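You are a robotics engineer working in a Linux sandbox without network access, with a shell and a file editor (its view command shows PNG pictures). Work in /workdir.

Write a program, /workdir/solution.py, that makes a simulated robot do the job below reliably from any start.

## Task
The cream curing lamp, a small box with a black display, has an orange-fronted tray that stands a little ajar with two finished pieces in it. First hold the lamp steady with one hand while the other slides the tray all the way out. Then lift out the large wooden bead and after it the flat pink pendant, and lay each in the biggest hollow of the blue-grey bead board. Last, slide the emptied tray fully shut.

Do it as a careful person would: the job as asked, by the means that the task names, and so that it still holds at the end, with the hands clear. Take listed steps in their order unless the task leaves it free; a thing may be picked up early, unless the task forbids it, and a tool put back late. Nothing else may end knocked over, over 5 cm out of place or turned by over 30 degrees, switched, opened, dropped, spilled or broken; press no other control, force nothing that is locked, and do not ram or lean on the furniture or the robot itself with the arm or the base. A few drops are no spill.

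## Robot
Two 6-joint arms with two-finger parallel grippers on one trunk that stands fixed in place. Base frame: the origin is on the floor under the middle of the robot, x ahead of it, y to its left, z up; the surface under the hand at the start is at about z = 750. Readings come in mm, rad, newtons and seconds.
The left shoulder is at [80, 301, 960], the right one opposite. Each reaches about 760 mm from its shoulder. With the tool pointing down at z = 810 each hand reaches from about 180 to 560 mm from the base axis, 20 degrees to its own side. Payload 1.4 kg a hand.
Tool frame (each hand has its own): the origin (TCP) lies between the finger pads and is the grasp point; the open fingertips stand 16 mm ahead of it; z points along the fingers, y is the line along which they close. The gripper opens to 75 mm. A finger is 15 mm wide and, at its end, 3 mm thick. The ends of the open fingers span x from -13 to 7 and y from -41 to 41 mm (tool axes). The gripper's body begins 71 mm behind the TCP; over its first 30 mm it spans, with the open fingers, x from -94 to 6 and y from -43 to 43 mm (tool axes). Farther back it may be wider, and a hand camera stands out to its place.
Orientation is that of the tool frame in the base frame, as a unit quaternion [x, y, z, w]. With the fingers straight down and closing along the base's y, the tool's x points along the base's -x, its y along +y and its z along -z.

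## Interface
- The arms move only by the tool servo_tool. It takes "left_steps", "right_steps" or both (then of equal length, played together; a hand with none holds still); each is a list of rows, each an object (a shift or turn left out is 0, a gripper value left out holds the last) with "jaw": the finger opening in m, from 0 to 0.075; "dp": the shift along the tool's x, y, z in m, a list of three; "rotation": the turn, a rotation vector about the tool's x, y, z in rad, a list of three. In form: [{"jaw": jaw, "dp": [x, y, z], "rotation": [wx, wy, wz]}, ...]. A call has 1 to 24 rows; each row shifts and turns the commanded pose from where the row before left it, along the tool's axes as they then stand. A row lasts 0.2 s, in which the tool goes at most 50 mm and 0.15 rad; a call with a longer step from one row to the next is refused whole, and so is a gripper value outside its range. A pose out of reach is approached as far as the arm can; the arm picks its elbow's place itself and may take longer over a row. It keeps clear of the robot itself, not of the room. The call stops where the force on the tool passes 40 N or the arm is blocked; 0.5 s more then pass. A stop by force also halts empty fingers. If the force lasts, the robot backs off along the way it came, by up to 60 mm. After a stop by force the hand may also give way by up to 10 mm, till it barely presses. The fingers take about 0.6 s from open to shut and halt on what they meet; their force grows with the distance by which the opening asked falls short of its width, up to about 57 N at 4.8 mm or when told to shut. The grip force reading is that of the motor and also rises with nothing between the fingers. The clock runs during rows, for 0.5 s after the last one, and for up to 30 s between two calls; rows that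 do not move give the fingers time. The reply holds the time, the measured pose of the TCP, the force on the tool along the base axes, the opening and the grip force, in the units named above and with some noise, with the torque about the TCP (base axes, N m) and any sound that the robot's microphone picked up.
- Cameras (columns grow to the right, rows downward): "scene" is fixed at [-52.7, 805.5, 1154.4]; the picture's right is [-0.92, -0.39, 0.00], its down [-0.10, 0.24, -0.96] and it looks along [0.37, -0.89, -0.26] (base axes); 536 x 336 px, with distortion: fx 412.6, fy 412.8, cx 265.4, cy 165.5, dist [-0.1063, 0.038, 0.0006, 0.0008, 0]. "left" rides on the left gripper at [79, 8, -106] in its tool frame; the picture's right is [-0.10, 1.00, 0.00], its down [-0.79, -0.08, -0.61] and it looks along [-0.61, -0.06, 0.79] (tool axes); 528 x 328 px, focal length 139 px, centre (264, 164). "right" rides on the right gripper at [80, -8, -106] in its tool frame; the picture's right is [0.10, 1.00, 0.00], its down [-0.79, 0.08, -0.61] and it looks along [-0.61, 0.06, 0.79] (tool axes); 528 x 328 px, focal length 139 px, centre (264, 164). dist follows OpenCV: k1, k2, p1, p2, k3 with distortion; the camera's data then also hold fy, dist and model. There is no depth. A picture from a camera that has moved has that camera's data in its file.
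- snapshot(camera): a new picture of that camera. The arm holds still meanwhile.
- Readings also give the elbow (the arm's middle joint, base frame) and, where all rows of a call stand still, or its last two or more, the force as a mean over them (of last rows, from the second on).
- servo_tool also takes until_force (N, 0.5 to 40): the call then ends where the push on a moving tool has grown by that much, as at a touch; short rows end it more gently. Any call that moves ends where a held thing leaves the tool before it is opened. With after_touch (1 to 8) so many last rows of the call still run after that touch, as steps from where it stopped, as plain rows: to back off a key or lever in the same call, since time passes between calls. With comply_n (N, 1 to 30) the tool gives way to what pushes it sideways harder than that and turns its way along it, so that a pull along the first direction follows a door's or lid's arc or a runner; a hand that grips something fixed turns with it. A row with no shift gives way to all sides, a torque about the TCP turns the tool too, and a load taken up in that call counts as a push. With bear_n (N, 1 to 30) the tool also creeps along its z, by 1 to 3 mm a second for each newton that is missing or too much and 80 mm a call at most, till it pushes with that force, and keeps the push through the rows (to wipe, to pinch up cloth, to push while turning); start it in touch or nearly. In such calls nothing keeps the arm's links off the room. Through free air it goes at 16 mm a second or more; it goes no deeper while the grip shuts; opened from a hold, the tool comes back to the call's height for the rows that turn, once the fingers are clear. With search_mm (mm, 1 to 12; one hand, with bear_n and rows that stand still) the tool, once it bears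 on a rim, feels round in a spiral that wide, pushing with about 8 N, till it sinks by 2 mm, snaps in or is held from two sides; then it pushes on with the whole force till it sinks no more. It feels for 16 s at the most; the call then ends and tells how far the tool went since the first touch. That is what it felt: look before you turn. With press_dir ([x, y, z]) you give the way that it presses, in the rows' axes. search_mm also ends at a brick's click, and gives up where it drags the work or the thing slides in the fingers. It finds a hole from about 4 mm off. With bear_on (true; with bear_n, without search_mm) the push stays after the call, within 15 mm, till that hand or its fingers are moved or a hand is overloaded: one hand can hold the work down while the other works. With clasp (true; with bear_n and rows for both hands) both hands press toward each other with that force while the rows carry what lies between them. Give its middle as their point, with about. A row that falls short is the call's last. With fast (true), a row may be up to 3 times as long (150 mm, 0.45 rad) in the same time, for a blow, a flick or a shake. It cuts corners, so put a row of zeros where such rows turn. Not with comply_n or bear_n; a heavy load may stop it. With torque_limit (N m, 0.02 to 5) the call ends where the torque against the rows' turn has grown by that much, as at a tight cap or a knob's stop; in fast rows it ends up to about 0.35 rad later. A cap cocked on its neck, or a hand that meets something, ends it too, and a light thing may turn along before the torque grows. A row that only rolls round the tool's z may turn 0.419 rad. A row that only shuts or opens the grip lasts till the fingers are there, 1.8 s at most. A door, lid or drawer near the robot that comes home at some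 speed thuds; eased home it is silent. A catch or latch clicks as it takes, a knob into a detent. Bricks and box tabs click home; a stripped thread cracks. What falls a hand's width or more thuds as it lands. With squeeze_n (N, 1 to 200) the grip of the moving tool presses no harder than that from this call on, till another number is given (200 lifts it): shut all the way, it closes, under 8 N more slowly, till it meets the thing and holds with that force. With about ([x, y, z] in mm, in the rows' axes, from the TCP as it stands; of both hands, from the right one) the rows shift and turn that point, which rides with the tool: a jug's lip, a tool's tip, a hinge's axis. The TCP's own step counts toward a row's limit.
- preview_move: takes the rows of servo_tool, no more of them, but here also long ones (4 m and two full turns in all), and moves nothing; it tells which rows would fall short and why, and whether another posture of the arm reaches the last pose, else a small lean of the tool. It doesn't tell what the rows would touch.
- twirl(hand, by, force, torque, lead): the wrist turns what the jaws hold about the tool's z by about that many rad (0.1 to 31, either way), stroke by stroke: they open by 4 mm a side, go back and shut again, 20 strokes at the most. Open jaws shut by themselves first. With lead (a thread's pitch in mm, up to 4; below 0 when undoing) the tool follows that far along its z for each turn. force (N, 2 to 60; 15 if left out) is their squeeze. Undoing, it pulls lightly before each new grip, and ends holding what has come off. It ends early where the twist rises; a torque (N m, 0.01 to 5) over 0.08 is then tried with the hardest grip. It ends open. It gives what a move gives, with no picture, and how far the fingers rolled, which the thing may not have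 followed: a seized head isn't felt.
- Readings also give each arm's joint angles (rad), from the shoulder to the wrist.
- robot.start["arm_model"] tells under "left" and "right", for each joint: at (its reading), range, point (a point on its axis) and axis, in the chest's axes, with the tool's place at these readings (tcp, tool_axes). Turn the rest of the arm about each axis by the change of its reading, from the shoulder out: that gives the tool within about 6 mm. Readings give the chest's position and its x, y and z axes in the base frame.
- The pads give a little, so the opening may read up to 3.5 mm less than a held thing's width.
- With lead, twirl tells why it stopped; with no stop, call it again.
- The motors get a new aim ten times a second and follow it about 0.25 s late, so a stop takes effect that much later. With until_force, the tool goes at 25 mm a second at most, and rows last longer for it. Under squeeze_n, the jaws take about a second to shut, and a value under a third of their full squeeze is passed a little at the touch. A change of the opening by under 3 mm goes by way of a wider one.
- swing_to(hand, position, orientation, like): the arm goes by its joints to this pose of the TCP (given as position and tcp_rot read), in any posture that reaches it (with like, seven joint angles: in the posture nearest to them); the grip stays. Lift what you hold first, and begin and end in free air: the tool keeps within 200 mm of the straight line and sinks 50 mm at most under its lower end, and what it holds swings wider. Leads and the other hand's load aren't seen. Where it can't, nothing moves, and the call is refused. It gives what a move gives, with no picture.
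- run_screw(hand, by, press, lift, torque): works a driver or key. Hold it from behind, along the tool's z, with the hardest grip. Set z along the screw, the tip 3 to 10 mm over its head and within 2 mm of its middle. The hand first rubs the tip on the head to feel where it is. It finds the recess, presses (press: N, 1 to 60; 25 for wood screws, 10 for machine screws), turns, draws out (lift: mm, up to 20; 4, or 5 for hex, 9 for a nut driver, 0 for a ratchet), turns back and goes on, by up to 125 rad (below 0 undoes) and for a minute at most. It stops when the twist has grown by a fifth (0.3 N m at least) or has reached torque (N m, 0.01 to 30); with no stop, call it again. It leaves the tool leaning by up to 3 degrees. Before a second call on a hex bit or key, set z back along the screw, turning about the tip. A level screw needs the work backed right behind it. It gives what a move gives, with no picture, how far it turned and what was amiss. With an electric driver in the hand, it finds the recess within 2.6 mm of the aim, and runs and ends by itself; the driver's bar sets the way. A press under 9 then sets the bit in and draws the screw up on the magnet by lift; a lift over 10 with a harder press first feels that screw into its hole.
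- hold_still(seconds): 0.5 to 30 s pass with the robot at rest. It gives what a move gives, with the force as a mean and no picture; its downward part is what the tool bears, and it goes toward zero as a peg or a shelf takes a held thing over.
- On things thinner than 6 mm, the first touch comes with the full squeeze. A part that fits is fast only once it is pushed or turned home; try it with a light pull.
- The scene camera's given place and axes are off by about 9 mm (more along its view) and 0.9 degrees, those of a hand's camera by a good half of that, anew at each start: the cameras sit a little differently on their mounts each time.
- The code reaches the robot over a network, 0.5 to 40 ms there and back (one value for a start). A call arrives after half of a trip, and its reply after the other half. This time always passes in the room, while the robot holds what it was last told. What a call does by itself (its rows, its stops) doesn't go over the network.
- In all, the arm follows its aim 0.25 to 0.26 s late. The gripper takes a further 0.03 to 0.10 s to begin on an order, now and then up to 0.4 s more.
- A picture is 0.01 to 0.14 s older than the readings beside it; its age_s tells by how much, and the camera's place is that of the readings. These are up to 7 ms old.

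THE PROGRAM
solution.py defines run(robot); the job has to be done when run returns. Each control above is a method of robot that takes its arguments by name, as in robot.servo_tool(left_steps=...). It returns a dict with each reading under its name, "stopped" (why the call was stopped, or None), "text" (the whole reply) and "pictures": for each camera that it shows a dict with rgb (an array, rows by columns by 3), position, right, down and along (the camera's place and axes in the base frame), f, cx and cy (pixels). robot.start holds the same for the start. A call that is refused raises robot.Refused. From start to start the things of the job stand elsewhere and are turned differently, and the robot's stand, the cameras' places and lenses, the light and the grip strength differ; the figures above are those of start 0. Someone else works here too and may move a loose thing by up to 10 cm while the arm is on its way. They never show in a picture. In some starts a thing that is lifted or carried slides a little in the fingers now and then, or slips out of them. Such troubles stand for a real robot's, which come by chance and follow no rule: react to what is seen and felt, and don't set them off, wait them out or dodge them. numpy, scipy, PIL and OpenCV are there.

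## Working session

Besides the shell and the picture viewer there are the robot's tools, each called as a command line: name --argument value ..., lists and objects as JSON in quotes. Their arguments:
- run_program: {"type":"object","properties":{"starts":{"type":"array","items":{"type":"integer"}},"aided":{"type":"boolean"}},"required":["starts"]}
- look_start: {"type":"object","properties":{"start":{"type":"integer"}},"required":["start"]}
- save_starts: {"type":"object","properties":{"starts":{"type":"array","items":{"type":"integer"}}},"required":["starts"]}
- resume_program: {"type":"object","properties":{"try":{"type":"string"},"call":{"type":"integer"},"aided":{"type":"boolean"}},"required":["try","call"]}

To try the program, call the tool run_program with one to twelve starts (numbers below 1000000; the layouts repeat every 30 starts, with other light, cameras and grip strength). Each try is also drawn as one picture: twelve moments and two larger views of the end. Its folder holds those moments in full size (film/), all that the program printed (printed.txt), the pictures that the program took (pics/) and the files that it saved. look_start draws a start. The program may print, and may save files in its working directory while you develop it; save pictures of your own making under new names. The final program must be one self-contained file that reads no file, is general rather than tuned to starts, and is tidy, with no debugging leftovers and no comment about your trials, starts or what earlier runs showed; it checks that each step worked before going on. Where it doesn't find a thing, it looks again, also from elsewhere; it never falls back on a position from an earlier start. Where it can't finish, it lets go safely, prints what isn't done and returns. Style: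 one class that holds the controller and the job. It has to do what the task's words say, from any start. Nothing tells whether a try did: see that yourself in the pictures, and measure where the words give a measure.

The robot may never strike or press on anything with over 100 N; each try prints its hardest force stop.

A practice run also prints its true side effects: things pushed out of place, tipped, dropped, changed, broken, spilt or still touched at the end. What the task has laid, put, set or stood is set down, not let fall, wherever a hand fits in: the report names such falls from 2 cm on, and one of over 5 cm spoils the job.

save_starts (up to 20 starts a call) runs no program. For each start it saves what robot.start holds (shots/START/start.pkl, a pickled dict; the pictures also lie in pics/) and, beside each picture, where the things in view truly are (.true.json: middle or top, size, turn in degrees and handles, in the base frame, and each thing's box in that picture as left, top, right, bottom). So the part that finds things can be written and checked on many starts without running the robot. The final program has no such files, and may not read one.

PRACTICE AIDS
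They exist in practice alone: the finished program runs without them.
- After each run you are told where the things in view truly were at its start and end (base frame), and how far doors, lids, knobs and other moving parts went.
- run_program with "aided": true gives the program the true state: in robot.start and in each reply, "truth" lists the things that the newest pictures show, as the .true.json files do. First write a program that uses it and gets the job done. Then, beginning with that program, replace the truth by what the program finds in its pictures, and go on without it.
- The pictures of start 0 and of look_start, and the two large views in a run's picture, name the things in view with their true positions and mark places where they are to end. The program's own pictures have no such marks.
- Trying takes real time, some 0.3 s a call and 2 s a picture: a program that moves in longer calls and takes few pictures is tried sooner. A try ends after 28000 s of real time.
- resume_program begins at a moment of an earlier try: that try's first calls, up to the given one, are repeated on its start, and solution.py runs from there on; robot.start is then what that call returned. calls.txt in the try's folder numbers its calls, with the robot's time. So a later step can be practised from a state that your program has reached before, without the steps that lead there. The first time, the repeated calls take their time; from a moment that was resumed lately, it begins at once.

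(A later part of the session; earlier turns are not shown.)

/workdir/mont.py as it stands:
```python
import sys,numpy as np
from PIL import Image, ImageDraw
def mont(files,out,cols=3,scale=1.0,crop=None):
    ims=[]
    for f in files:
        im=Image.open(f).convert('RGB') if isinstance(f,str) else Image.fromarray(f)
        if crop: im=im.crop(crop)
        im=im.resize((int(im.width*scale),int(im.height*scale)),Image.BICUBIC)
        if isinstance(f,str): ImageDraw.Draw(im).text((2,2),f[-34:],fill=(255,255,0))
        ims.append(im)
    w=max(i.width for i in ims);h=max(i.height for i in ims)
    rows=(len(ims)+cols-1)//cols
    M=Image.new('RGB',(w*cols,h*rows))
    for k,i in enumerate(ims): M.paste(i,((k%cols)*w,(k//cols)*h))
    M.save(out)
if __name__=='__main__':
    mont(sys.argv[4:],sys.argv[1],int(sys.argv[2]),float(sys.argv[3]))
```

View /tmp/m.png

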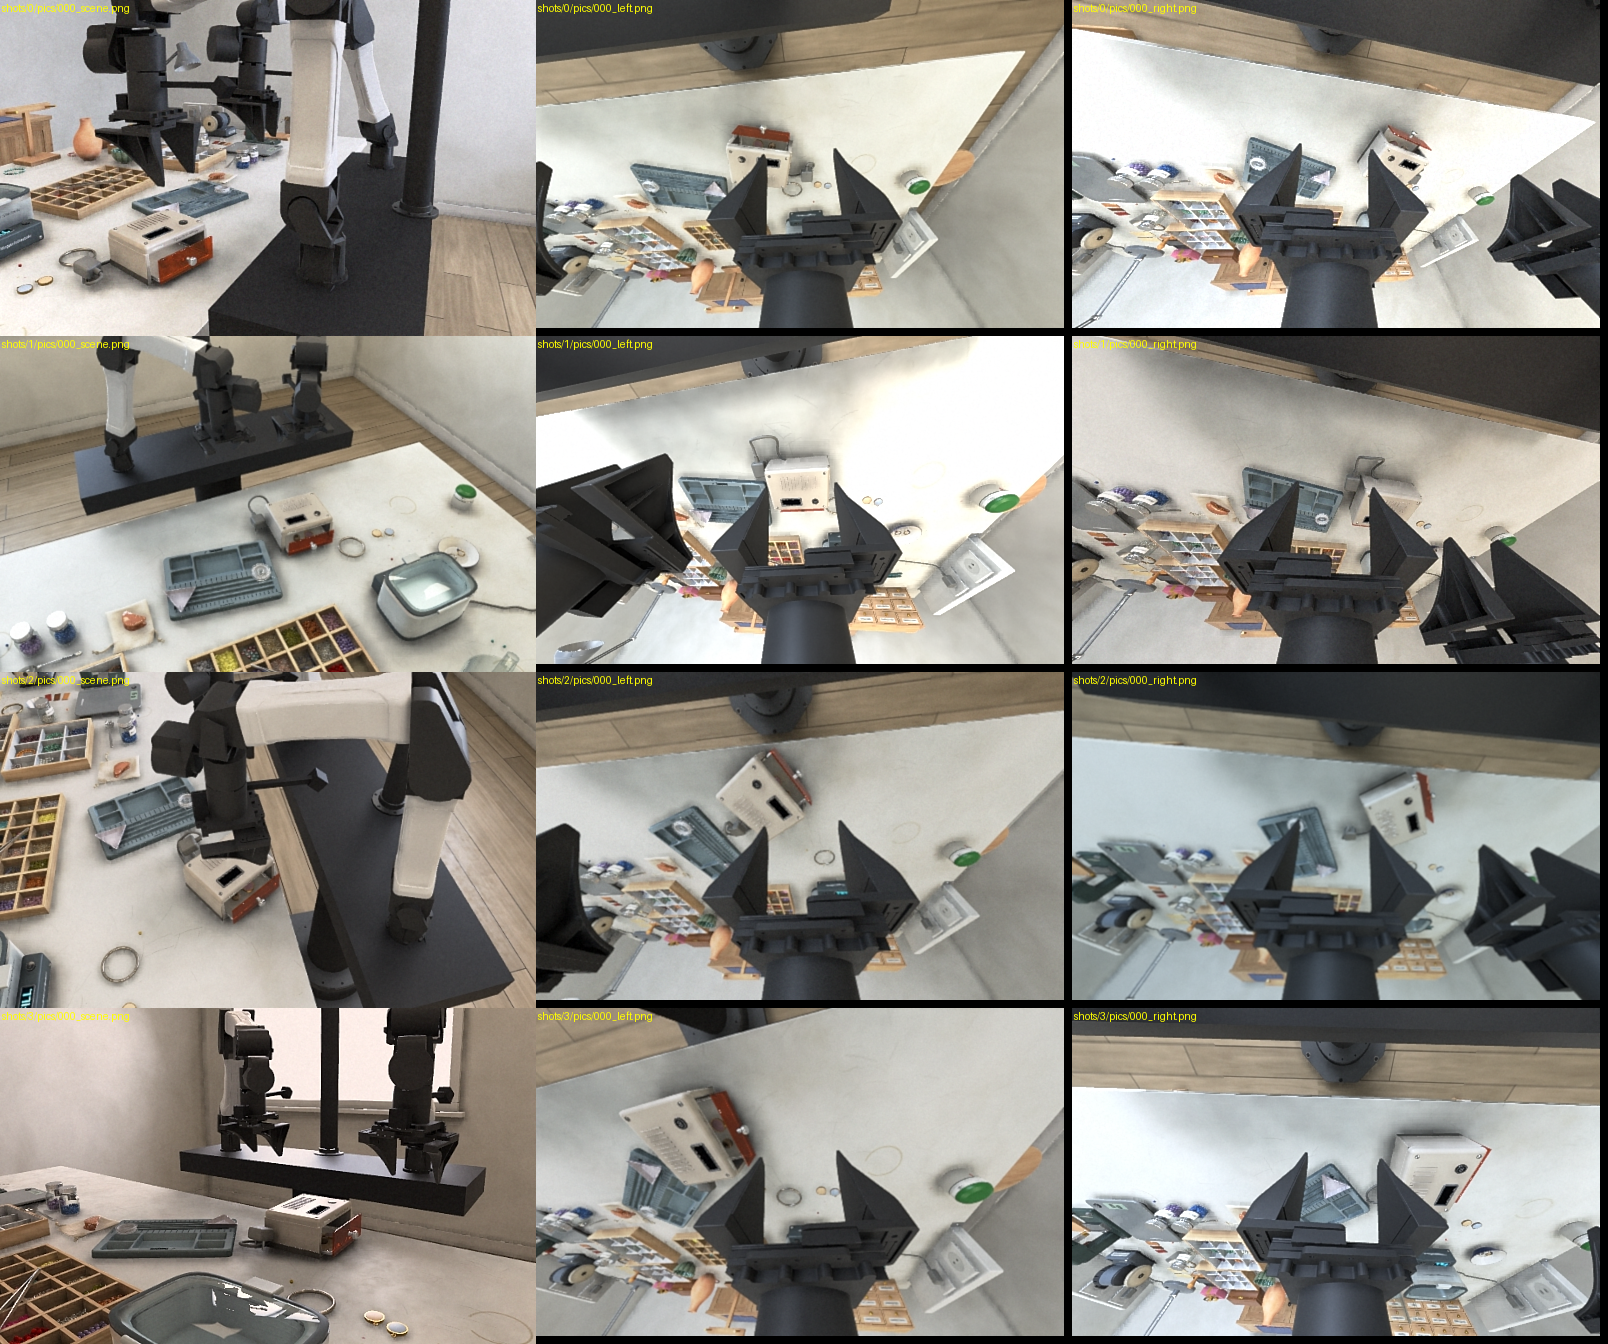

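```bash
cd /workdir; cat > crop.py <<'E'
import json,numpy as np,sys
from PIL import Image
from mont import mont
name=sys.argv[1]; cam=sys.argv[2]; ims=[]
for s in map(int,sys.argv[3:]):
    T=json.load(open(f'shots/{s}/pics/000_{cam}.true.json'))['things']
    b=[t['box'] for t in T if t['name']==name and 'box' in t]
    if not b: continue
    b=b[0]; cx,cy=(b[0]+b[2])/2,(b[1]+b[3])/2; r=max(b[2]-b[0],b[3]-b[1])*0.7
    im=Image.open(f'shots/{s}/pics/000_{cam}.png').convert('RGB').crop((int(cx-r),int(cy-r),int(cx+r),int(cy+r))).resize((400,400),Image.BICUBIC)
    ims.append(np.array(im))
mont(ims,'/tmp/m.png',4)
E
python3 crop.py "uv resin lamp" scene 0 1 2 3 4 6 7 8 9 13 15 21; cp /tmp/m.png /tmp/m1.png;  python3 crop.py "near bead board" scene 1 2 5 6 8 9 11 12 14 15 17 21
```

```text
(no output)
```

View /tmp/m1.png

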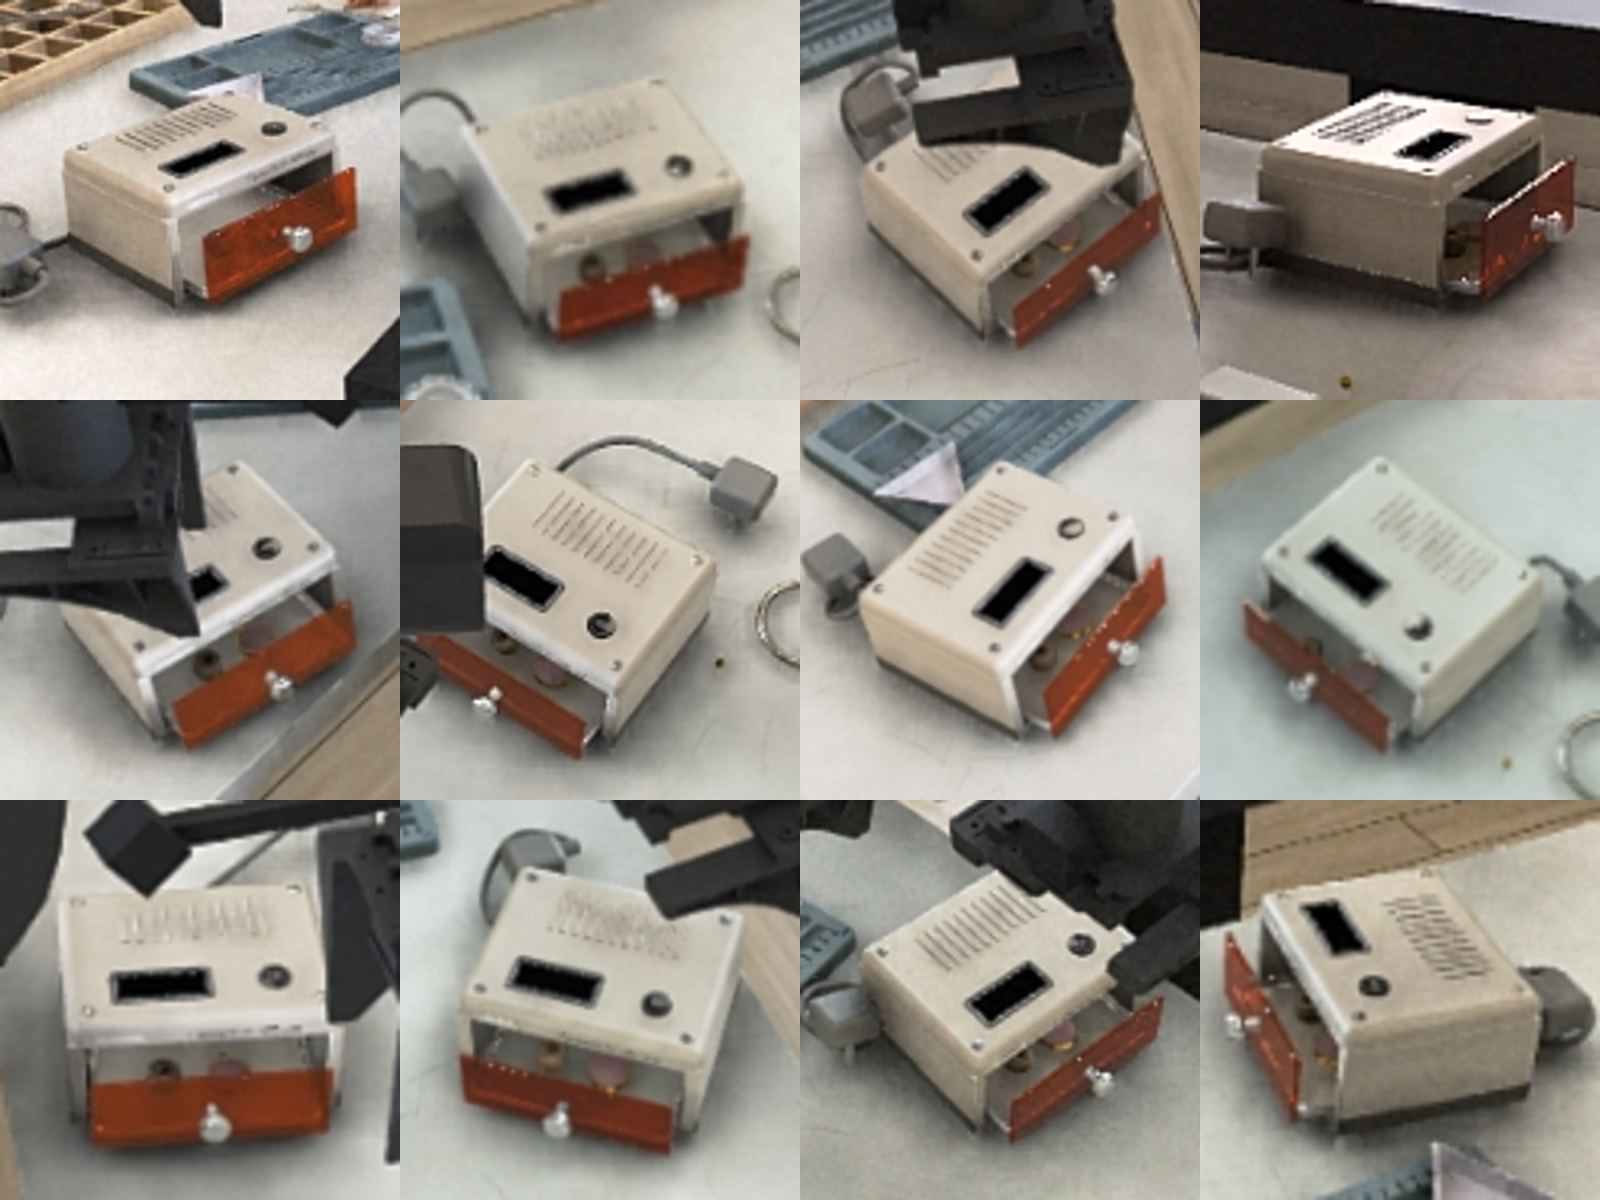

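View /tmp/m.png

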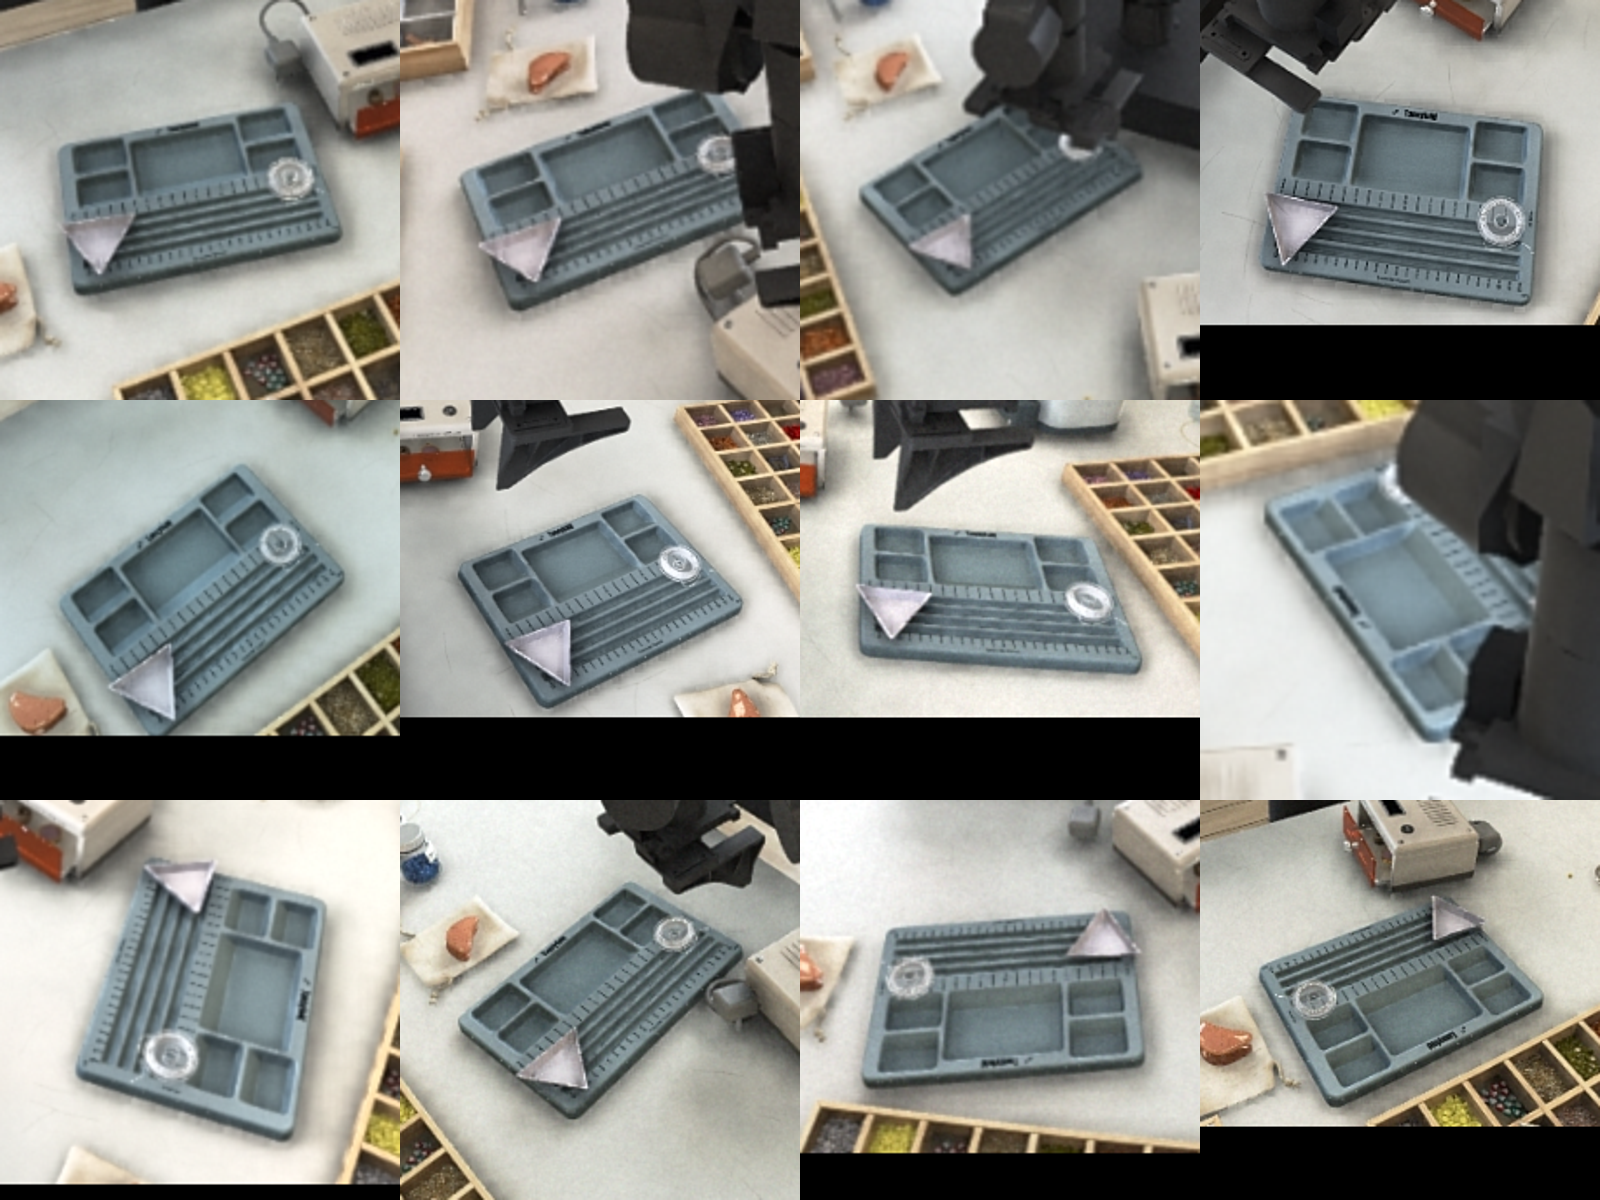

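```bash
cd /workdir; cat > cam.py <<'E'
import numpy as np, pickle, json
from scipy.spatial.transform import Rotation as Rot
def proj(p,P):
    P=np.asarray(P,float)-p['position']
    x=P@p['right']; y=P@p['down']; z=P@p['along']
    x=x/z;y=y/z
    if 'dist' in p:
        k1,k2,p1,p2,k3=p['dist']; r2=x*x+y*y; g=1+k1*r2+k2*r2**2+k3*r2**3
        x,y=x*g+2*p1*x*y+p2*(r2+2*x*x), y*g+p1*(r2+2*y*y)+2*p2*x*y
    return np.stack([p['f']*x+p['cx'],p.get('fy',p['f'])*y+p['cy']],-1)
def load(s):
    d=pickle.load(open(f'/workdir/shots/{s}/start.pkl','rb'))
    T=[]
    for c in ['left','right','scene']:
        T+=json.load(open(f'/workdir/shots/{s}/pics/000_{c}.true.json'))['things']
    return d,T
E
cat > g.py <<'E'
from cam import *
from PIL import Image
from mont import mont
ims=[]
for s,h in [(0,'left'),(3,'left'),(16,'left'),(19,'left'),(10,'right'),(28,'left'),(18,'left'),(11,'right')]:
    d,T=load(s); p=d['pictures']['scene']
    c=proj(p,np.array(d[h+'_position'])+[0,0,80]); z=(np.array(d[h+'_position'])-p['position'])@p['along']; r=150*p['f']/z
    ims.append(np.array(Image.fromarray(p['rgb']).crop((int(c[0]-r),int(c[1]-r),int(c[0]+r),int(c[1]+r))).resize((400,400),Image.BICUBIC)))
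ims=[(255*(i/255.)**0.55).astype(np.uint8) for i in ims]
mont(ims,'/tmp/m.png',4)
E
python3 g.py
```

```text
(no output)
```

View /tmp/m.png

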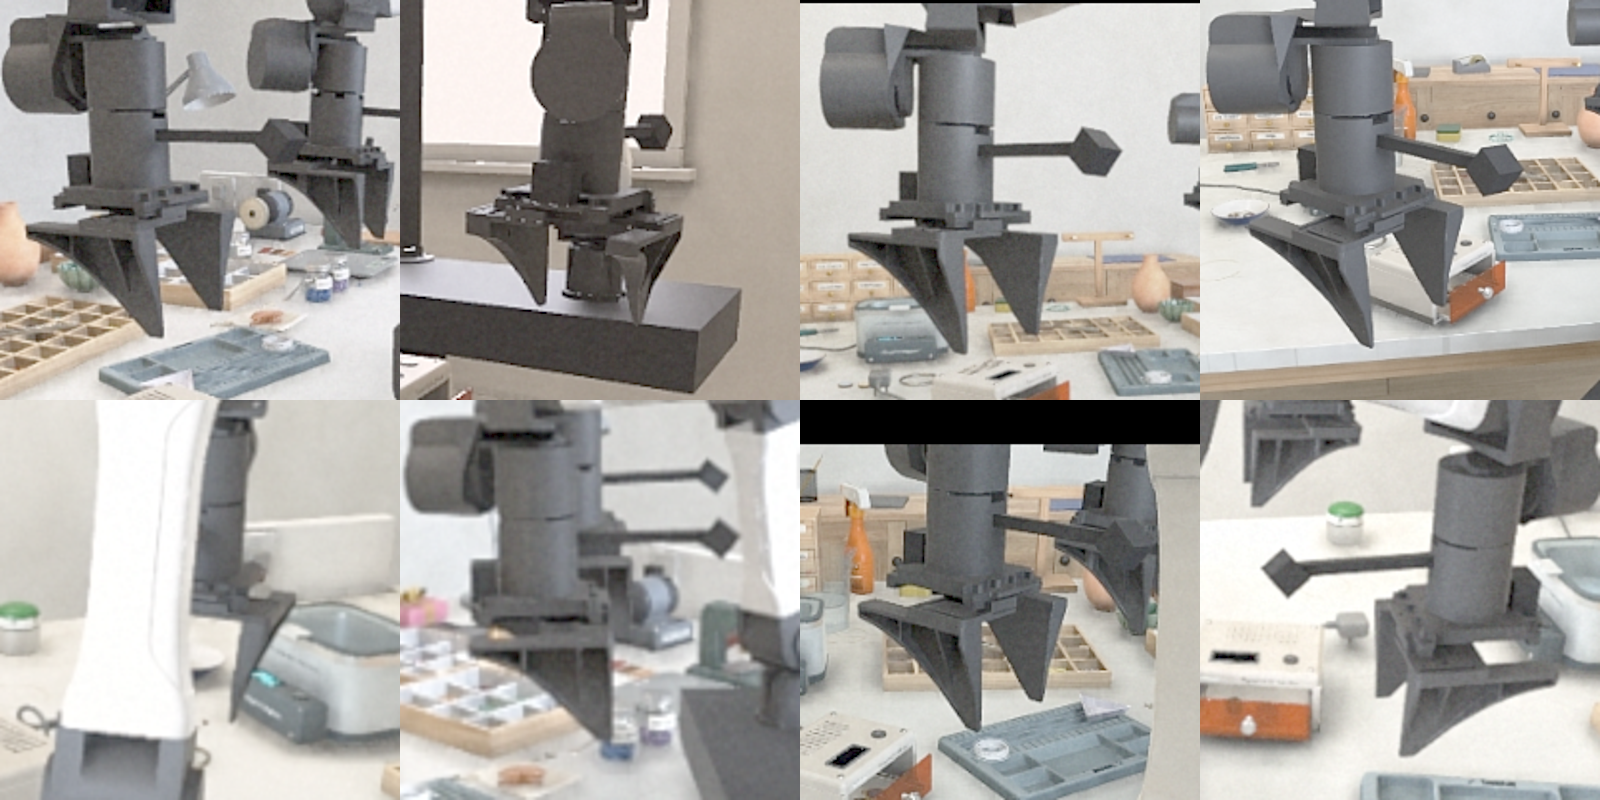

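```bash
cd /workdir; cat > kin.py <<'E'
import numpy as np
from scipy.spatial.transform import Rotation as Rot
def rv(w): return Rot.from_rotvec(w).as_matrix()
class Arm:
    def __init__(s,start,h):
        m=start['arm_model'][h]; C=np.array(start['chest axes']).T; o=np.array(start['chest position'])
        s.idx=[0,1,3,4,5,6]
        s.at=np.array(m['at'])[s.idx]; s.rng=np.array(m['range'])[s.idx]
        s.pt=np.array(m['point'])[s.idx]@C.T+o; s.ax=np.array(m['axis'])[s.idx]@C.T
        s.ax/=np.linalg.norm(s.ax,axis=1)[:,None]
        s.tcp=C@np.array(m['tcp'])+o; s.R=Rot.from_matrix(C@np.array(m['tool_axes']).T).as_matrix()
        s.K=[np.array([[0,-a[2],a[1]],[a[2],0,-a[0]],[-a[1],a[0],0]]) for a in s.ax]
    def fk(s,q,full=False):
        R=np.eye(3);t=np.zeros(3);P=[];A=[]
        for i in range(6):
            P.append(R@s.pt[i]+t);A.append(R@s.ax[i])
            d=q[i]-s.at[i];K=s.K[i]
            Ri=np.eye(3)+np.sin(d)*K+(1-np.cos(d))*K@K
            t=t+R@(s.pt[i]-Ri@s.pt[i]);R=R@Ri
        if full: return R@s.tcp+t,R@s.R,np.array(P),np.array(A)
        return R@s.tcp+t,R@s.R
    def ik(s,p,R,q=None,margin=0.05):
        if q is None:
            az=np.arctan2(p[1]-s.pt[0][1],p[0]-s.pt[0][0]); sg=s.ax[0][2]
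            yaw=np.arctan2(-R[1,0],-R[0,0]); d=(az-yaw+np.pi)%(2*np.pi)-np.pi
            q=np.array([az*sg,0.5,1.3,1.2,1.57,np.clip(d*sg,-2,2)])
        q=np.array(q,float)
        for it in range(60):
            pp,RR,P,A=s.fk(q,True)
            e=np.r_[p-pp,200*Rot.from_matrix(R@RR.T).as_rotvec()]
            if np.abs(e).max()<0.05: return q,0
            J=np.r_[np.cross(A,pp-P).T,200*A.T]
            dq=np.linalg.solve(J.T@J+100*np.eye(6),J.T@e)
            dq*=min(1,0.4/np.abs(dq).max())
            q=np.clip(q+dq,s.rng[:,0]+margin,s.rng[:,1]-margin)
        return q,np.abs(e).max()
def down(yaw,lean=0.0):
    """tool pointing down, its -x at heading yaw; lean>0 tips the fingers toward that heading"""
    R0=np.diag([-1.,1,-1])
    return rv([0,0,yaw])@rv([0,-lean,0])@R0
E
cat > t.py <<'E'
from cam import *
from kin import *
d,T=load(0)
for h in ['left','right']:
    A=Arm(d,h)
    for s in [1,3,14]:
        e,_=load(s); q=np.array(e[h+'_joint angles'])[A.idx]; p,R=A.fk(q)
        print(h,p-e[h+'_position'],np.degrees((Rot.from_matrix(R).inv()*Rot.from_quat(e[h+'_tcp_rot'])).magnitude()))
A=Arm(d,'right')
print(down(0,0.3))
for lean in [-20,-10,0,10,20,30]:
  for dy in [0,45,90,110]:
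    out=[]
    for r in range(100,800,10):
        q,e=A.ik(np.array([60+r,-300,775.]),down(np.radians(dy),np.radians(lean)))
        if e<1: out.append(r)
    print(lean,dy,(out[0],out[-1]) if out else None)
for s in range(30):
    d,T=load(s); g=lambda n:[t for t in T if t['name']==n][0]
    L=g('uv resin lamp');y=np.radians(L['yaw']);u=np.array([np.sin(y),-np.cos(y)]);c=np.array(L['centre'][:2])
    w=np.array(g('near bead board big well')['top'][:2])
    o=[]
    for b in [np.array([60,300]),np.array([60,-300])]:
        def f(p): 
            v=p-b; return '%4d'%np.linalg.norm(v)
        pt=c+114*u; az=np.arctan2(*(pt-b)[::-1]); rel=(np.degrees(np.arctan2(u[1],u[0])-az)+180)%360-180
        o.append('hold%s knob%s..%s piece%s (u rel %4d) well%s'%(f(c-30*u),f(c+98*u),f(c+173*u),f(pt),rel,f(w)))
    print('%2d'%s,' | '.join(o))
E
python3 t.py
```

```text
left [-0.09284494 -0.13372636  0.2586905 ] 0.06126158818088615
left [-0.00460444 -0.08639072  0.17584679] 0.03768983160998274
left [ 0.06614354 -0.25535181 -0.20723891] 0.10686972614287127
right [-0.0113858  -0.28481958 -0.06142458] 0.1546322086891462
right [-0.18474226  0.19982506 -0.04643771] 0.09773424204305992
right [-0.60406845 -0.12561869  0.11787672] 0.1287357135930712
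[[-0.95533649  0.          0.29552021]
 [ 0.          1.          0.        ]
 [-0.29552021  0.         -0.95533649]]
-20 0 (100, 390)
-20 45 (100, 430)
-20 90 (100, 520)
-20 110 (100, 560)
-10 0 (100, 440)
-10 45 (100, 460)
-10 90 (100, 520)
-10 110 (100, 550)
0 0 (100, 490)
0 45 (100, 500)
0 90 (100, 530)
0 110 (110, 540)
10 0 (100, 530)
10 45 (100, 530)
10 90 (100, 530)
10 110 (100, 530)
20 0 (150, 570)
20 45 (130, 560)
20 90 (100, 530)
20 110 (200, 510)
30 0 (190, 610)
30 45 (160, 590)
30 90 (110, 530)
30 110 None
 0 hold 398 knob 270.. 195 piece 254 (u rel -178) well 668 | hold 622 knob 584.. 574 piece 581 (u rel   99) well 546
 1 hold 373 knob 489.. 559 piece 504 (u rel   21) well 582 | hold 515 knob 600.. 656 piece 611 (u rel  -42) well 412
 2 hold 389 knob 269.. 203 piece 255 (u rel  154) well 697 | hold 449 knob 502.. 545 piece 511 (u rel   56) well 463
 3 hold 339 knob 299.. 299 piece 298 (u rel   93) well 599 | hold 544 knob 651.. 717 piece 665 (u rel   29) well 562
 4 hold 481 knob 354.. 280 piece 338 (u rel  171) well 654 | hold 376 knob 405.. 439 piece 411 (u rel   65) well 214
 5 hold 510 knob 542.. 573 piece 548 (u rel   67) well 760 | hold 359 knob 487.. 562 piece 503 (u rel   -2) well 224
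 6 hold 339 knob 389.. 433 piece 397 (u rel  -56) well 531 | hold 597 knob 489.. 430 piece 476 (u rel -142) well 447
 7 hold 553 knob 433.. 364 piece 418 (u rel  157) well 711 | hold 661 knob 640.. 640 piece 640 (u rel   92) well 574
 8 hold 300 knob 367.. 419 piece 377 (u rel  -47) well 584 | hold 609 knob 514.. 466 piece 503 (u rel -132) well 450
 9 hold 271 knob 344.. 400 piece 355 (u rel  -44) well 553 | hold 523 knob 407.. 343 piece 393 (u rel -150) well 426
10 hold 534 knob 409.. 337 piece 394 (u rel -164) well 738 | hold 442 knob 402.. 396 piece 400 (u rel   97) well 257
11 hold 272 knob 324.. 372 piece 333 (u rel  -52) well 587 | hold 543 knob 420.. 349 piece 405 (u rel -161) well 497
12 hold 587 knob 492.. 445 piece 482 (u rel  131) well 720 | hold 654 knob 678.. 703 piece 683 (u rel   72) well 521
13 hold 364 knob 399.. 436 piece 406 (u rel   62) well 720 | hold 507 knob 635.. 710 piece 651 (u rel   -1) well 505
14 hold 528 knob 456.. 426 piece 449 (u rel -116) well 735 | hold 660 knob 534.. 461 piece 518 (u rel  167) well 585
15 hold 357 knob 283.. 260 piece 277 (u rel  112) well 631 | hold 391 knob 508.. 579 piece 523 (u rel   20) well 411
16 hold 567 knob 450.. 385 piece 436 (u rel -151) well 694 | hold 684 knob 584.. 531 piece 573 (u rel  136) well 403
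17 hold 365 knob 371.. 394 piece 375 (u rel   74) well 675 | hold 376 knob 503.. 577 piece 519 (u rel   -7) well 536
18 hold 574 knob 473.. 420 piece 461 (u rel -136) well 593 | hold 671 knob 556.. 492 piece 542 (u rel  150) well 372
19 hold 537 knob 420.. 355 piece 406 (u rel -151) well 611 | hold 652 knob 558.. 509 piece 547 (u rel  132) well 420
20 hold 465 knob 405.. 386 piece 400 (u rel  108) well 663 | hold 335 knob 451.. 521 piece 466 (u rel   20) well 247
21 hold 447 knob 523.. 576 piece 534 (u rel  -46) well 745 | hold 456 knob 361.. 317 piece 351 (u rel -129) well 592
22 hold 396 knob 408.. 432 piece 412 (u rel   73) well 687 | hold 317 knob 439.. 512 piece 455 (u rel  -13) well 496
23 hold 395 knob 416.. 445 piece 421 (u rel   69) well 683 | hold 312 knob 431.. 503 piece 447 (u rel  -17) well 170
24 hold 315 knob 257.. 249 piece 254 (u rel  101) well 530 | hold 482 knob 594.. 662 piece 608 (u rel   25) well 355
25 hold 522 knob 395.. 321 piece 379 (u rel  170) well 733 | hold 635 knob 599.. 590 piece 596 (u rel   99) well 545
26 hold 266 knob 304.. 347 piece 312 (u rel  -58) well 529 | hold 624 knob 508.. 443 piece 494 (u rel -151) well 471
27 hold 419 knob 379.. 374 piece 377 (u rel   96) well 727 | hold 361 knob 485.. 558 piece 500 (u rel   11) well 234
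28 hold 572 knob 444.. 370 piece 429 (u rel -174) well 633 | hold 630 knob 568.. 542 piece 562 (u rel  112) well 419
29 hold 302 knob 386.. 445 piece 398 (u rel  -39) well 594 | hold 559 knob 468.. 424 piece 458 (u rel -128) well 479
```

```bash
cd /workdir; cat > base.py <<'E'
import pickle, time
class Dev:
    def __init__(s,robot):
        s.r=robot; s.last=robot.start; s.log=[]; s.arm={h:Arm(robot.start,h) for h in('left','right')}
        s.log.append(('start',{},robot.start))
    def call(s,name,tag='',**k):
        r=getattr(s.r,name)(**k); 
        if 'left_position' in r or 'right_position' in r: s.last={**s.last,**r}
        s.log.append((name+':'+tag,k,r)); return r
    def pose(s,h): return np.array(s.last[h+'_position']),Rot.from_quat(s.last[h+'_tcp_rot']).as_matrix()
    def show(s,h,tag=''):
        l=s.last;p,R=s.pose(h)
        print(tag,'t',l['time_s'],h,p,'z',R[:,2].round(3),'F',l[h+'_contact_force'],'T',l[h+'_torque'],'w',l[h+'_gripper_width'],l[h+'_grasp_force'],l['stopped'])
    def swing(s,h,p,R):
        q,e=s.arm[h].ik(np.array(p,float),R); like=list(map(float,np.insert(q,2,0)))
        return s.call('swing_to',hand=h,position=list(map(float,p)),orientation=Rot.from_matrix(R).as_quat().tolist(),like=like)
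    def rows(s,h,p,R,step=30,rstep=0.12,jaw=None,frm=None):
        p0,R0=frm or s.pose(h); w=Rot.from_matrix(R0.T@R).as_rotvec(); d=np.array(p)-p0
        n=int(max(1,np.ceil(np.linalg.norm(d)/step),np.ceil(np.linalg.norm(w)/rstep)))
        out=[]
        for i in range(n):
            Ri=R0@rv(w*i/n); row={'dp':(Ri.T@d/n/1000).tolist(),'rotation':(w/n).tolist()}
            if jaw is not None: row['jaw']=jaw/1000
            out.append(row)
        return out
    def servo(s,h,rows,**k): return s.call('servo_tool',**{h+'_steps':rows},**k)
    def snap(s,c,tag=''): return s.call('snapshot',tag,camera=c)
    def save(s): pickle.dump(s.log,open('log.pkl','wb'))
def truth(r,n): return [t for t in r['truth'] if t['name']==n][0]
E
cat > e1.py <<'E'
def run(robot):
    D=Dev(robot)
    try: go(D)
    finally: D.save()
def go(D):
    st=D.r.start
    L=truth(st,'uv resin lamp'); c=np.array(L['centre'],float); y=np.radians(L['yaw'])
    r=D.servo('left',[{'dp':[0,0,0]}]); print(r['text']); print(r.keys(), r['pictures'].keys())
    for i in range(3): D.servo('left',[{'dp':[0,0,0]}]); D.show('left','zero')
    for i in range(2): D.servo('left',[{'dp':[0,0,0.02]}]); D.show('left','down20')
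    for i in range(2): D.servo('left',[{'dp':[0,0,-0.02]}]); D.show('left','up20')
    for i in range(4): D.servo('left',[{'dp':[0.003,0,0]}]); D.show('left','x3')
    for i in range(4): D.servo('left',[{'dp':[-0.003,0,0]}]); D.show('left','-x3')
    for i in range(4): D.servo('left',[{'dp':[0,0.003,0]}]); D.show('left','y3')
    for i in range(4): D.servo('left',[{'dp':[0,-0.003,0]}]); D.show('left','-y3')
    D.swing('right',[300,-250,950],down(0)); D.show('right','swing')
    for yaw,lean,off,z in [(-15,0,40,900),(-15,0,40,865),(-15,0,-20,865),(-15,-20,0,865),(70,0,40,865),(-100,0,40,865),(30,0,40,865),(-15,0,40,950)]:
        a=np.radians(yaw); p=np.r_[c[:2]+off*np.array([np.cos(a),np.sin(a)]),z]
        r=D.swing('left',p,down(a,np.radians(lean))); D.show('left','swing %s'%p.round())
        r=D.snap('left')
    print(r['text'])
    for j in [50,25,0]:
        D.servo('left',[{'jaw':j/1000}]); D.show('left','jaw'); D.snap('left')
    D.servo('left',[{'jaw':0.075}])
    D.swing('left',[300,300,980],down(0))
    B=truth(st,'near bead board'); c=np.array(B['centre'],float)
    for yaw,lean,off,z in [(20,0,-40,900),(20,10,0,830),(-60,0,-20,850),(100,0,0,850)]:
        a=np.radians(20); p=np.r_[c[:2]+off*np.array([np.cos(a),np.sin(a)]),z]
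        try: r=D.swing('right',p,down(np.radians(yaw),np.radians(lean))); D.show('right','swing %s'%p.round())
        except D.r.Refused as e: print(e)
        r=D.snap('right')
    D.snap('scene')
E
cat kin.py base.py e1.py > solution.py
```

```text
(no output)
```

run_program --starts '[0]' --aided true

```text
start 0: the program crashed; ended at 22 s after 32 calls; force stops 0; side effects: none; picture: runs/003_start0/film.png
truly, at the start (base frame, mm): uv resin lamp middle [414.0, 198.0, 790.0], turned -105.0 degrees; uv lamp tray middle [374.0, 209.0, 768.0], slid to 20.0 (shut 0.0, open 95.0); large wooden bead middle [379.0, 230.0, 771.0], turned -106.0 degrees; near bead board big well top [577.0, -124.0, 754.0], turned -109.0 degrees; resin pendant middle [375.0, 193.0, 766.0], turned -106.0 degrees; uv lamp start key middle [375.0, 167.0, 829.0], slid to -0.0 (shut 0.0, open 2.0); uv resin lamp plug middle [488.0, 317.0, 771.0], turned -94.0 degrees; uv resin lamp cord middle [481.0, 290.0, 763.0]; white triangle scoop middle [526.0, -6.0, 770.0], turned 97.0 degrees; near bead board middle [535.0, -109.0, 757.0], turned -109.0 degrees; resin pendant middle [563.0, 354.0, 752.0], turned -60.0 degrees; clear elastic spool middle [485.0, -196.0, 770.0], turned -110.0 degrees; metal bangle middle [575.0, 260.0, 753.0], turned -90.0 degrees; resin pendant middle [573.0, 389.0, 752.0], turned -85.0 degrees
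truly, at the end (base frame, mm): uv resin lamp middle [414.0, 198.0, 790.0], turned -105.0 degrees; uv lamp tray middle [374.0, 209.0, 768.0], slid to 20.0 (shut 0.0, open 95.0); near bead board big well top [577.0, -124.0, 754.0], turned -109.0 degrees; resin pendant middle [375.0, 193.0, 766.0], turned -106.0 degrees; uv lamp start key middle [375.0, 167.0, 829.0], slid to -0.0 (shut 0.0, open 2.0); uv resin lamp cord middle [481.0, 290.0, 763.0]; uv resin lamp plug middle [488.0, 317.0, 771.0], turned -94.0 degrees; metal bangle middle [575.0, 260.0, 753.0], turned -90.0 degrees; resin pendant middle [563.0, 354.0, 752.0], turned -60.0 degrees; white triangle scoop middle [526.0, -6.0, 770.0], turned 97.0 degrees; clear elastic spool middle [485.0, -196.0, 770.0], turned -110.0 degrees; resin pendant middle [573.0, 389.0, 752.0], turned -85.0 degrees; near bead board middle [535.0, -109.0, 757.0], turned -109.0 degrees; cleaner start key middle [725.0, 258.0, 801.0], slid to -0.0 (shut 0.0, open 2.0); hair claw jaw middle [576.0, -326.0, 767.0], turned to -0.0 degrees (shut 0.0, open 38.0); orange segment hair claw middle [577.0, -323.0, 757.0], turned -90.0 degrees
truly, parts that move: uv lamp tray slides from 0 (shut) to 95 (open) mm: 20 at the start, 20 to 20 on the way, 20 at the end; uv lamp start key slides from 0 (shut) to 2 (open) mm: -0 at the start, -0 to -0 on the way, -0 at the end; hair claw jaw turns from 0 (shut) to 38 (open) degrees: -0 at the start, -0 to -0 on the way, -0 at the end; cleaner start key slides from 0 (shut) to 2 (open) mm: -0 at the start, -0 to -0 on the way, -0 at the end
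1] z [ 0.01   0.006 -1.   ] F [-3.0, 0.0, -1.8] T [0.01, -0.03, 0.02] w 75.0 0.0 None
y3 t 13.1 left [283.  312.6 986.5] z [ 0.01   0.006 -1.   ] F [-3.1, -2.3, -2.7] T [0.01, -0.05, 0.06] w 75.0 0.1 None
y3 t 13.8 left [283.2 316.4 986.6] z [ 0.01   0.006 -1.   ] F [-2.2, -1.1, -1.1] T [-0.02, -0.03, -0.01] w 75.0 0.0 None
y3 t 14.6 left [283.2 319.  986.4] z [ 0.012  0.006 -1.   ] F [-2.2, -0.4, -1.5] T [0.03, -0.03, 0.06] w 75.0 0.1 None
-y3 t 15.3 left [283.5 317.6 986.1] z [ 0.01   0.008 -1.   ] F [-1.6, 0.4, -0.7] T [-0.01, 0.03, -0.05] w 75.0 0.0 None
-y3 t 16.0 left [283.1 314.8 986.4] z [ 0.008  0.008 -1.   ] F [-1.0, 0.9, -1.0] T [-0.01, -0.05, -0.02] w 75.0 0.0 None
-y3 t 16.8 left [283.1 313.  986.1] z [ 0.008  0.008 -1.   ] F [-0.8, 0.2, -1.5] T [0.0, -0.02, -0.05] w 75.0 0.1 None
-y3 t 17.5 left [283.5 309.9 986.4] z [ 0.008  0.008 -1.   ] F [-1.7, 0.4, -1.9] T [0.02, -0.05, -0.07] w 75.0 0.1 None
swing t 18.6 right [ 303.3 -248.6  950. ] z [ 0.002 -0.004 -1.   ] F [2.7, 0.6, 0.6] T [-0.05, -0.02, -0.04] w 75.0 0.1 None
swing [453. 188. 900.] t 19.9 left [452.2 188.1 901.6] z [ 0.008 -0.001 -1.   ] F [-2.7, 0.7, 0.3] T [0.02, 0.0, 0.01] w 75.0 0.0 None
swing [453. 188. 865.] t 20.7 left [454.5 188.3 871.5] z [ 0.014 -0.004 -1.   ] F [1.5, -0.4, 0.7] T [0.05, 0.06, -0.03] w 75.0 0.0 None
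swing [395. 203. 865.] t 21.7 left [396.5 204.2 863.3] z [-0.006  0.001 -1.   ] F [6.6, -1.0, -0.1] T [0.02, 0.09, 0.04] w 75.0 0.1 None
Traceback (most recent call last):
  File "solution.py", line 72, in run
    try: go(D)
         ~~^^^
  File "solution.py", line 88, in go
    r=D.swing('left',p,down(a,np.radians(lean))); D.show('left','swing %s'%p.round())
  File "solution.py", line 56, in swing
    return s.call('swing_to',hand=h,position=list(map(float,p)),orientation=Rot.from_matrix(R).as_quat().tolist(),like=like)
           ~~~~~~^^^^^^^^^^^^^^^^^^^^^^^^^^^^^^^^^^^^^^^^^^^^^^^^^^^^^^^^^^^^^^^^^^^^^^^^^^^^^^^^^^^^^^^^^^^^^^^^^^^^^^^^^^^
  File "solution.py", line 47, in call
    r=getattr(s.r,name)(**k);
Refused: it found no way there; nothing moved
```

```bash
cd /workdir; ls -R runs/003_start0; cat runs/003_start0/printed.txt | cut -c1-200 | head -60; cat runs/003_start0/calls.txt | cut -c1-200 | tail
```

```text
runs/003_start0:
calls.txt
film
film.png
log.pkl
pics
printed.txt
solution.py

runs/003_start0/film:
00_0s.png
01_0s.png
02_5s.png
03_5s.png
04_10s.png
05_10s.png
06_15s.png
07_15s.png
08_21s.png
09_21s.png
10_22s.png
11_22s.png

runs/003_start0/pics:
000_left.json
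000_left.png
000_right.json
000_right.png
000_scene.json
000_scene.png
030_left.json
030_left.png
033_left.json
033_left.png
035_left.json
035_left.png
time_s: 0.7
left_position: [283.5, 308.7, 986.3]
left_tcp_rot: [0.003, 1.0, 0.003, 0.004]
left_contact_force: [-0.1, -0.5, -0.6]
left_mean force: [0.19, 0.25, -0.02]
left_torque: [-0.01, 0.01, -0.02]
left_gripper_width: 75.0
left_grasp_force: 0.2
left_joint angles: [-0.028, -0.026, 0.0, 1.826, 1.333, 1.576, -0.033]
left_elbow: [72.9, 299.9, 1224.1]
right_position: [270.5, -14.5, 985.5]
right_tcp_rot: [-0.001, 1.0, -0.004, -0.004]
right_contact_force: [0.4, -0.5, 0.1]
right_mean force: [-0.01, -0.16, 0.16]
right_torque: [-0.03, -0.02, 0.01]
right_gripper_width: 75.0
right_grasp_force: 0.1
right_joint angles: [0.843, 0.449, 0.0, 1.251, 1.454, 1.571, 0.841]
right_elbow: [150.0, -199.1, 1198.0]
left joints allow a turn about the tool's z of: [2.094, -2.269]
chest position: [0.1, -0.1, 960.1]
chest axes: [[1.0, 0.0, 0.0], [0.0, 1.0, 0.0], [0.0, 0.0, 1.0]]
dict_keys(['stopped', 'text', 'time_s', 'left_position', 'left_tcp_rot', 'left_contact_force', 'left_mean force', 'left_torque', 'left_gripper_width', 'left_grasp_force', 'left_joint angles', 'left_el
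zero t 1.5 left [283.5 308.7 986.3] z [ 0.008  0.006 -1.   ] F [0.2, -0.6, 0.2] T [-0.02, -0.01, 0.03] w 75.0 0.0 None
zero t 2.2 left [283.5 308.7 986.3] z [ 0.008  0.006 -1.   ] F [0.2, 0.2, -0.7] T [-0.01, -0.02, -0.01] w 75.0 0.1 None
zero t 2.9 left [283.5 308.7 986.3] z [ 0.008  0.006 -1.   ] F [0.3, -0.1, 0.7] T [0.0, 0.03, 0.0] w 75.0 0.0 None
down20 t 3.6 left [284.  309.  968.7] z [ 0.012  0.006 -1.   ] F [1.5, -0.6, 3.1] T [-0.01, 0.08, 0.01] w 75.0 0.0 None
down20 t 4.4 left [284.5 309.2 949.5] z [ 0.018  0.006 -1.   ] F [-0.1, 0.1, 2.7] T [0.01, 0.05, 0.04] w 75.0 0.0 None
up20 t 5.1 left [282.2 309.4 962.9] z [ 0.002  0.006 -1.   ] F [-1.6, -0.7, -3.8] T [0.01, -0.07, 0.02] w 75.0 0.0 None
up20 t 5.8 left [282.5 308.2 983.5] z [ 0.     0.006 -1.   ] F [-1.3, 0.2, -3.2] T [0.0, -0.08, -0.05] w 75.0 0.0 None
x3 t 6.6 left [282.6 309.4 984.8] z [ 0.008  0.006 -1.   ] F [5.2, -0.6, 1.5] T [-0.04, 0.01, 0.01] w 75.0 0.0 None
x3 t 7.3 left [280.9 308.7 985.6] z [ 0.01   0.006 -1.   ] F [3.6, -0.3, 0.6] T [0.02, -0.02, 0.0] w 75.0 0.1 None
x3 t 8.0 left [277.2 308.5 985.4] z [ 0.008  0.006 -1.   ] F [3.5, 0.8, 1.0] T [0.01, -0.06, 0.0] w 75.0 0.1 None
x3 t 8.8 left [274.7 308.7 986. ] z [ 0.012  0.008 -1.   ] F [3.3, 0.3, 2.0] T [-0.01, -0.07, -0.01] w 75.0 0.1 None
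-x3 t 9.5 left [274.9 308.3 985.8] z [ 0.012  0.006 -1.   ] F [-2.1, -0.3, -0.9] T [0.03, -0.05, 0.0] w 75.0 0.1 None
-x3 t 10.2 left [276.  308.9 985.2] z [ 0.006  0.008 -1.   ] F [-4.7, -1.3, -3.9] T [0.0, -0.05, 0.05] w 75.0 0.0 None
-x3 t 10.9 left [278.9 308.8 985.8] z [ 0.008  0.008 -1.   ] F [-5.1, -0.6, -2.9] T [0.0, -0.04, 0.01] w 75.0 0.0 None
-x3 t 11.7 left [282.6 308.6 985.8] z [ 0.01   0.006 -1.   ] F [-2.7, -0.5, -2.5] T [0.01, 0.0, 0.01] w 75.0 0.0 None
y3 t 12.4 left [283.  309.4 986.1] z [ 0.01   0.006 -1.   ] F [-3.0, 0.0, -1.8] T [0.01, -0.03, 0.02] w 75.0 0.0 None
y3 t 13.1 left [283.  312.6 986.5] z [ 0.01   0.006 -1.   ] F [-3.1, -2.3, -2.7] T [0.01, -0.05, 0.06] w 75.0 0.1 None
y3 t 13.8 left [283.2 316.4 986.6] z [ 0.01   0.006 -1.   ] F [-2.2, -1.1, -1.1] T [-0.02, -0.03, -0.01] w 75.0 0.0 None
y3 t 14.6 left [283.2 319.  986.4] z [ 0.012  0.006 -1.   ] F [-2.2, -0.4, -1.5] T [0.03, -0.03, 0.06] w 75.0 0.1 None
-y3 t 15.3 left [283.5 317.6 986.1] z [ 0.01   0.008 -1.   ] F [-1.6, 0.4, -0.7] T [-0.01, 0.03, -0.05] w 75.0 0.0 None
-y3 t 16.0 left [283.1 314.8 986.4] z [ 0.008  0.008 -1.   ] F [-1.0, 0.9, -1.0] T [-0.01, -0.05, -0.02] w 75.0 0.0 None
-y3 t 16.8 left [283.1 313.  986.1] z [ 0.008  0.008 -1.   ] F [-0.8, 0.2, -1.5] T [0.0, -0.02, -0.05] w 75.0 0.1 None
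-y3 t 17.5 left [283.5 309.9 986.4] z [ 0.008  0.008 -1.   ] F [-1.7, 0.4, -1.9] T [0.02, -0.05, -0.07] w 75.0 0.1 None
swing t 18.6 right [ 303.3 -248.6  950. ] z [ 0.002 -0.004 -1.   ] F [2.7, 0.6, 0.6] T [-0.05, -0.02, -0.04] w 75.0 0.1 None
swing [453. 188. 900.] t 19.9 left [452.2 188.1 901.6] z [ 0.008 -0.001 -1.   ] F [-2.7, 0.7, 0.3] T [0.02, 0.0, 0.01] w 75.0 0.0 None
swing [453. 188. 865.] t 20.7 left [454.5 188.3 871.5] z [ 0.014 -0.004 -1.   ] F [1.5, -0.4, 0.7] T [0.05, 0.06, -0.03] w 75.0 0.0 None
swing [395. 203. 865.] t 21.7 left [396.5 204.2 863.3] z [-0.006  0.001 -1.   ] F [6.6, -1.0, -0.1] T [0.02, 0.09, 0.04] w 75.0 0.1 None
Traceback (most recent call last):
  File "solution.py", line 72, in run
    try: go(D)
         ~~^^^
  File "solution.py", line 88, in go
    r=D.swing('left',p,down(a,np.radians(lean))); D.show('left','swing %s'%p.round())
22 16.0 s servo_tool
23 16.8 s servo_tool
24 17.5 s servo_tool
25 18.6 s swing_to
26 19.9 s swing_to
27 19.9 s snapshot
28 20.7 s swing_to
29 20.7 s snapshot
30 21.7 s swing_to
31 21.8 s snapshot
```

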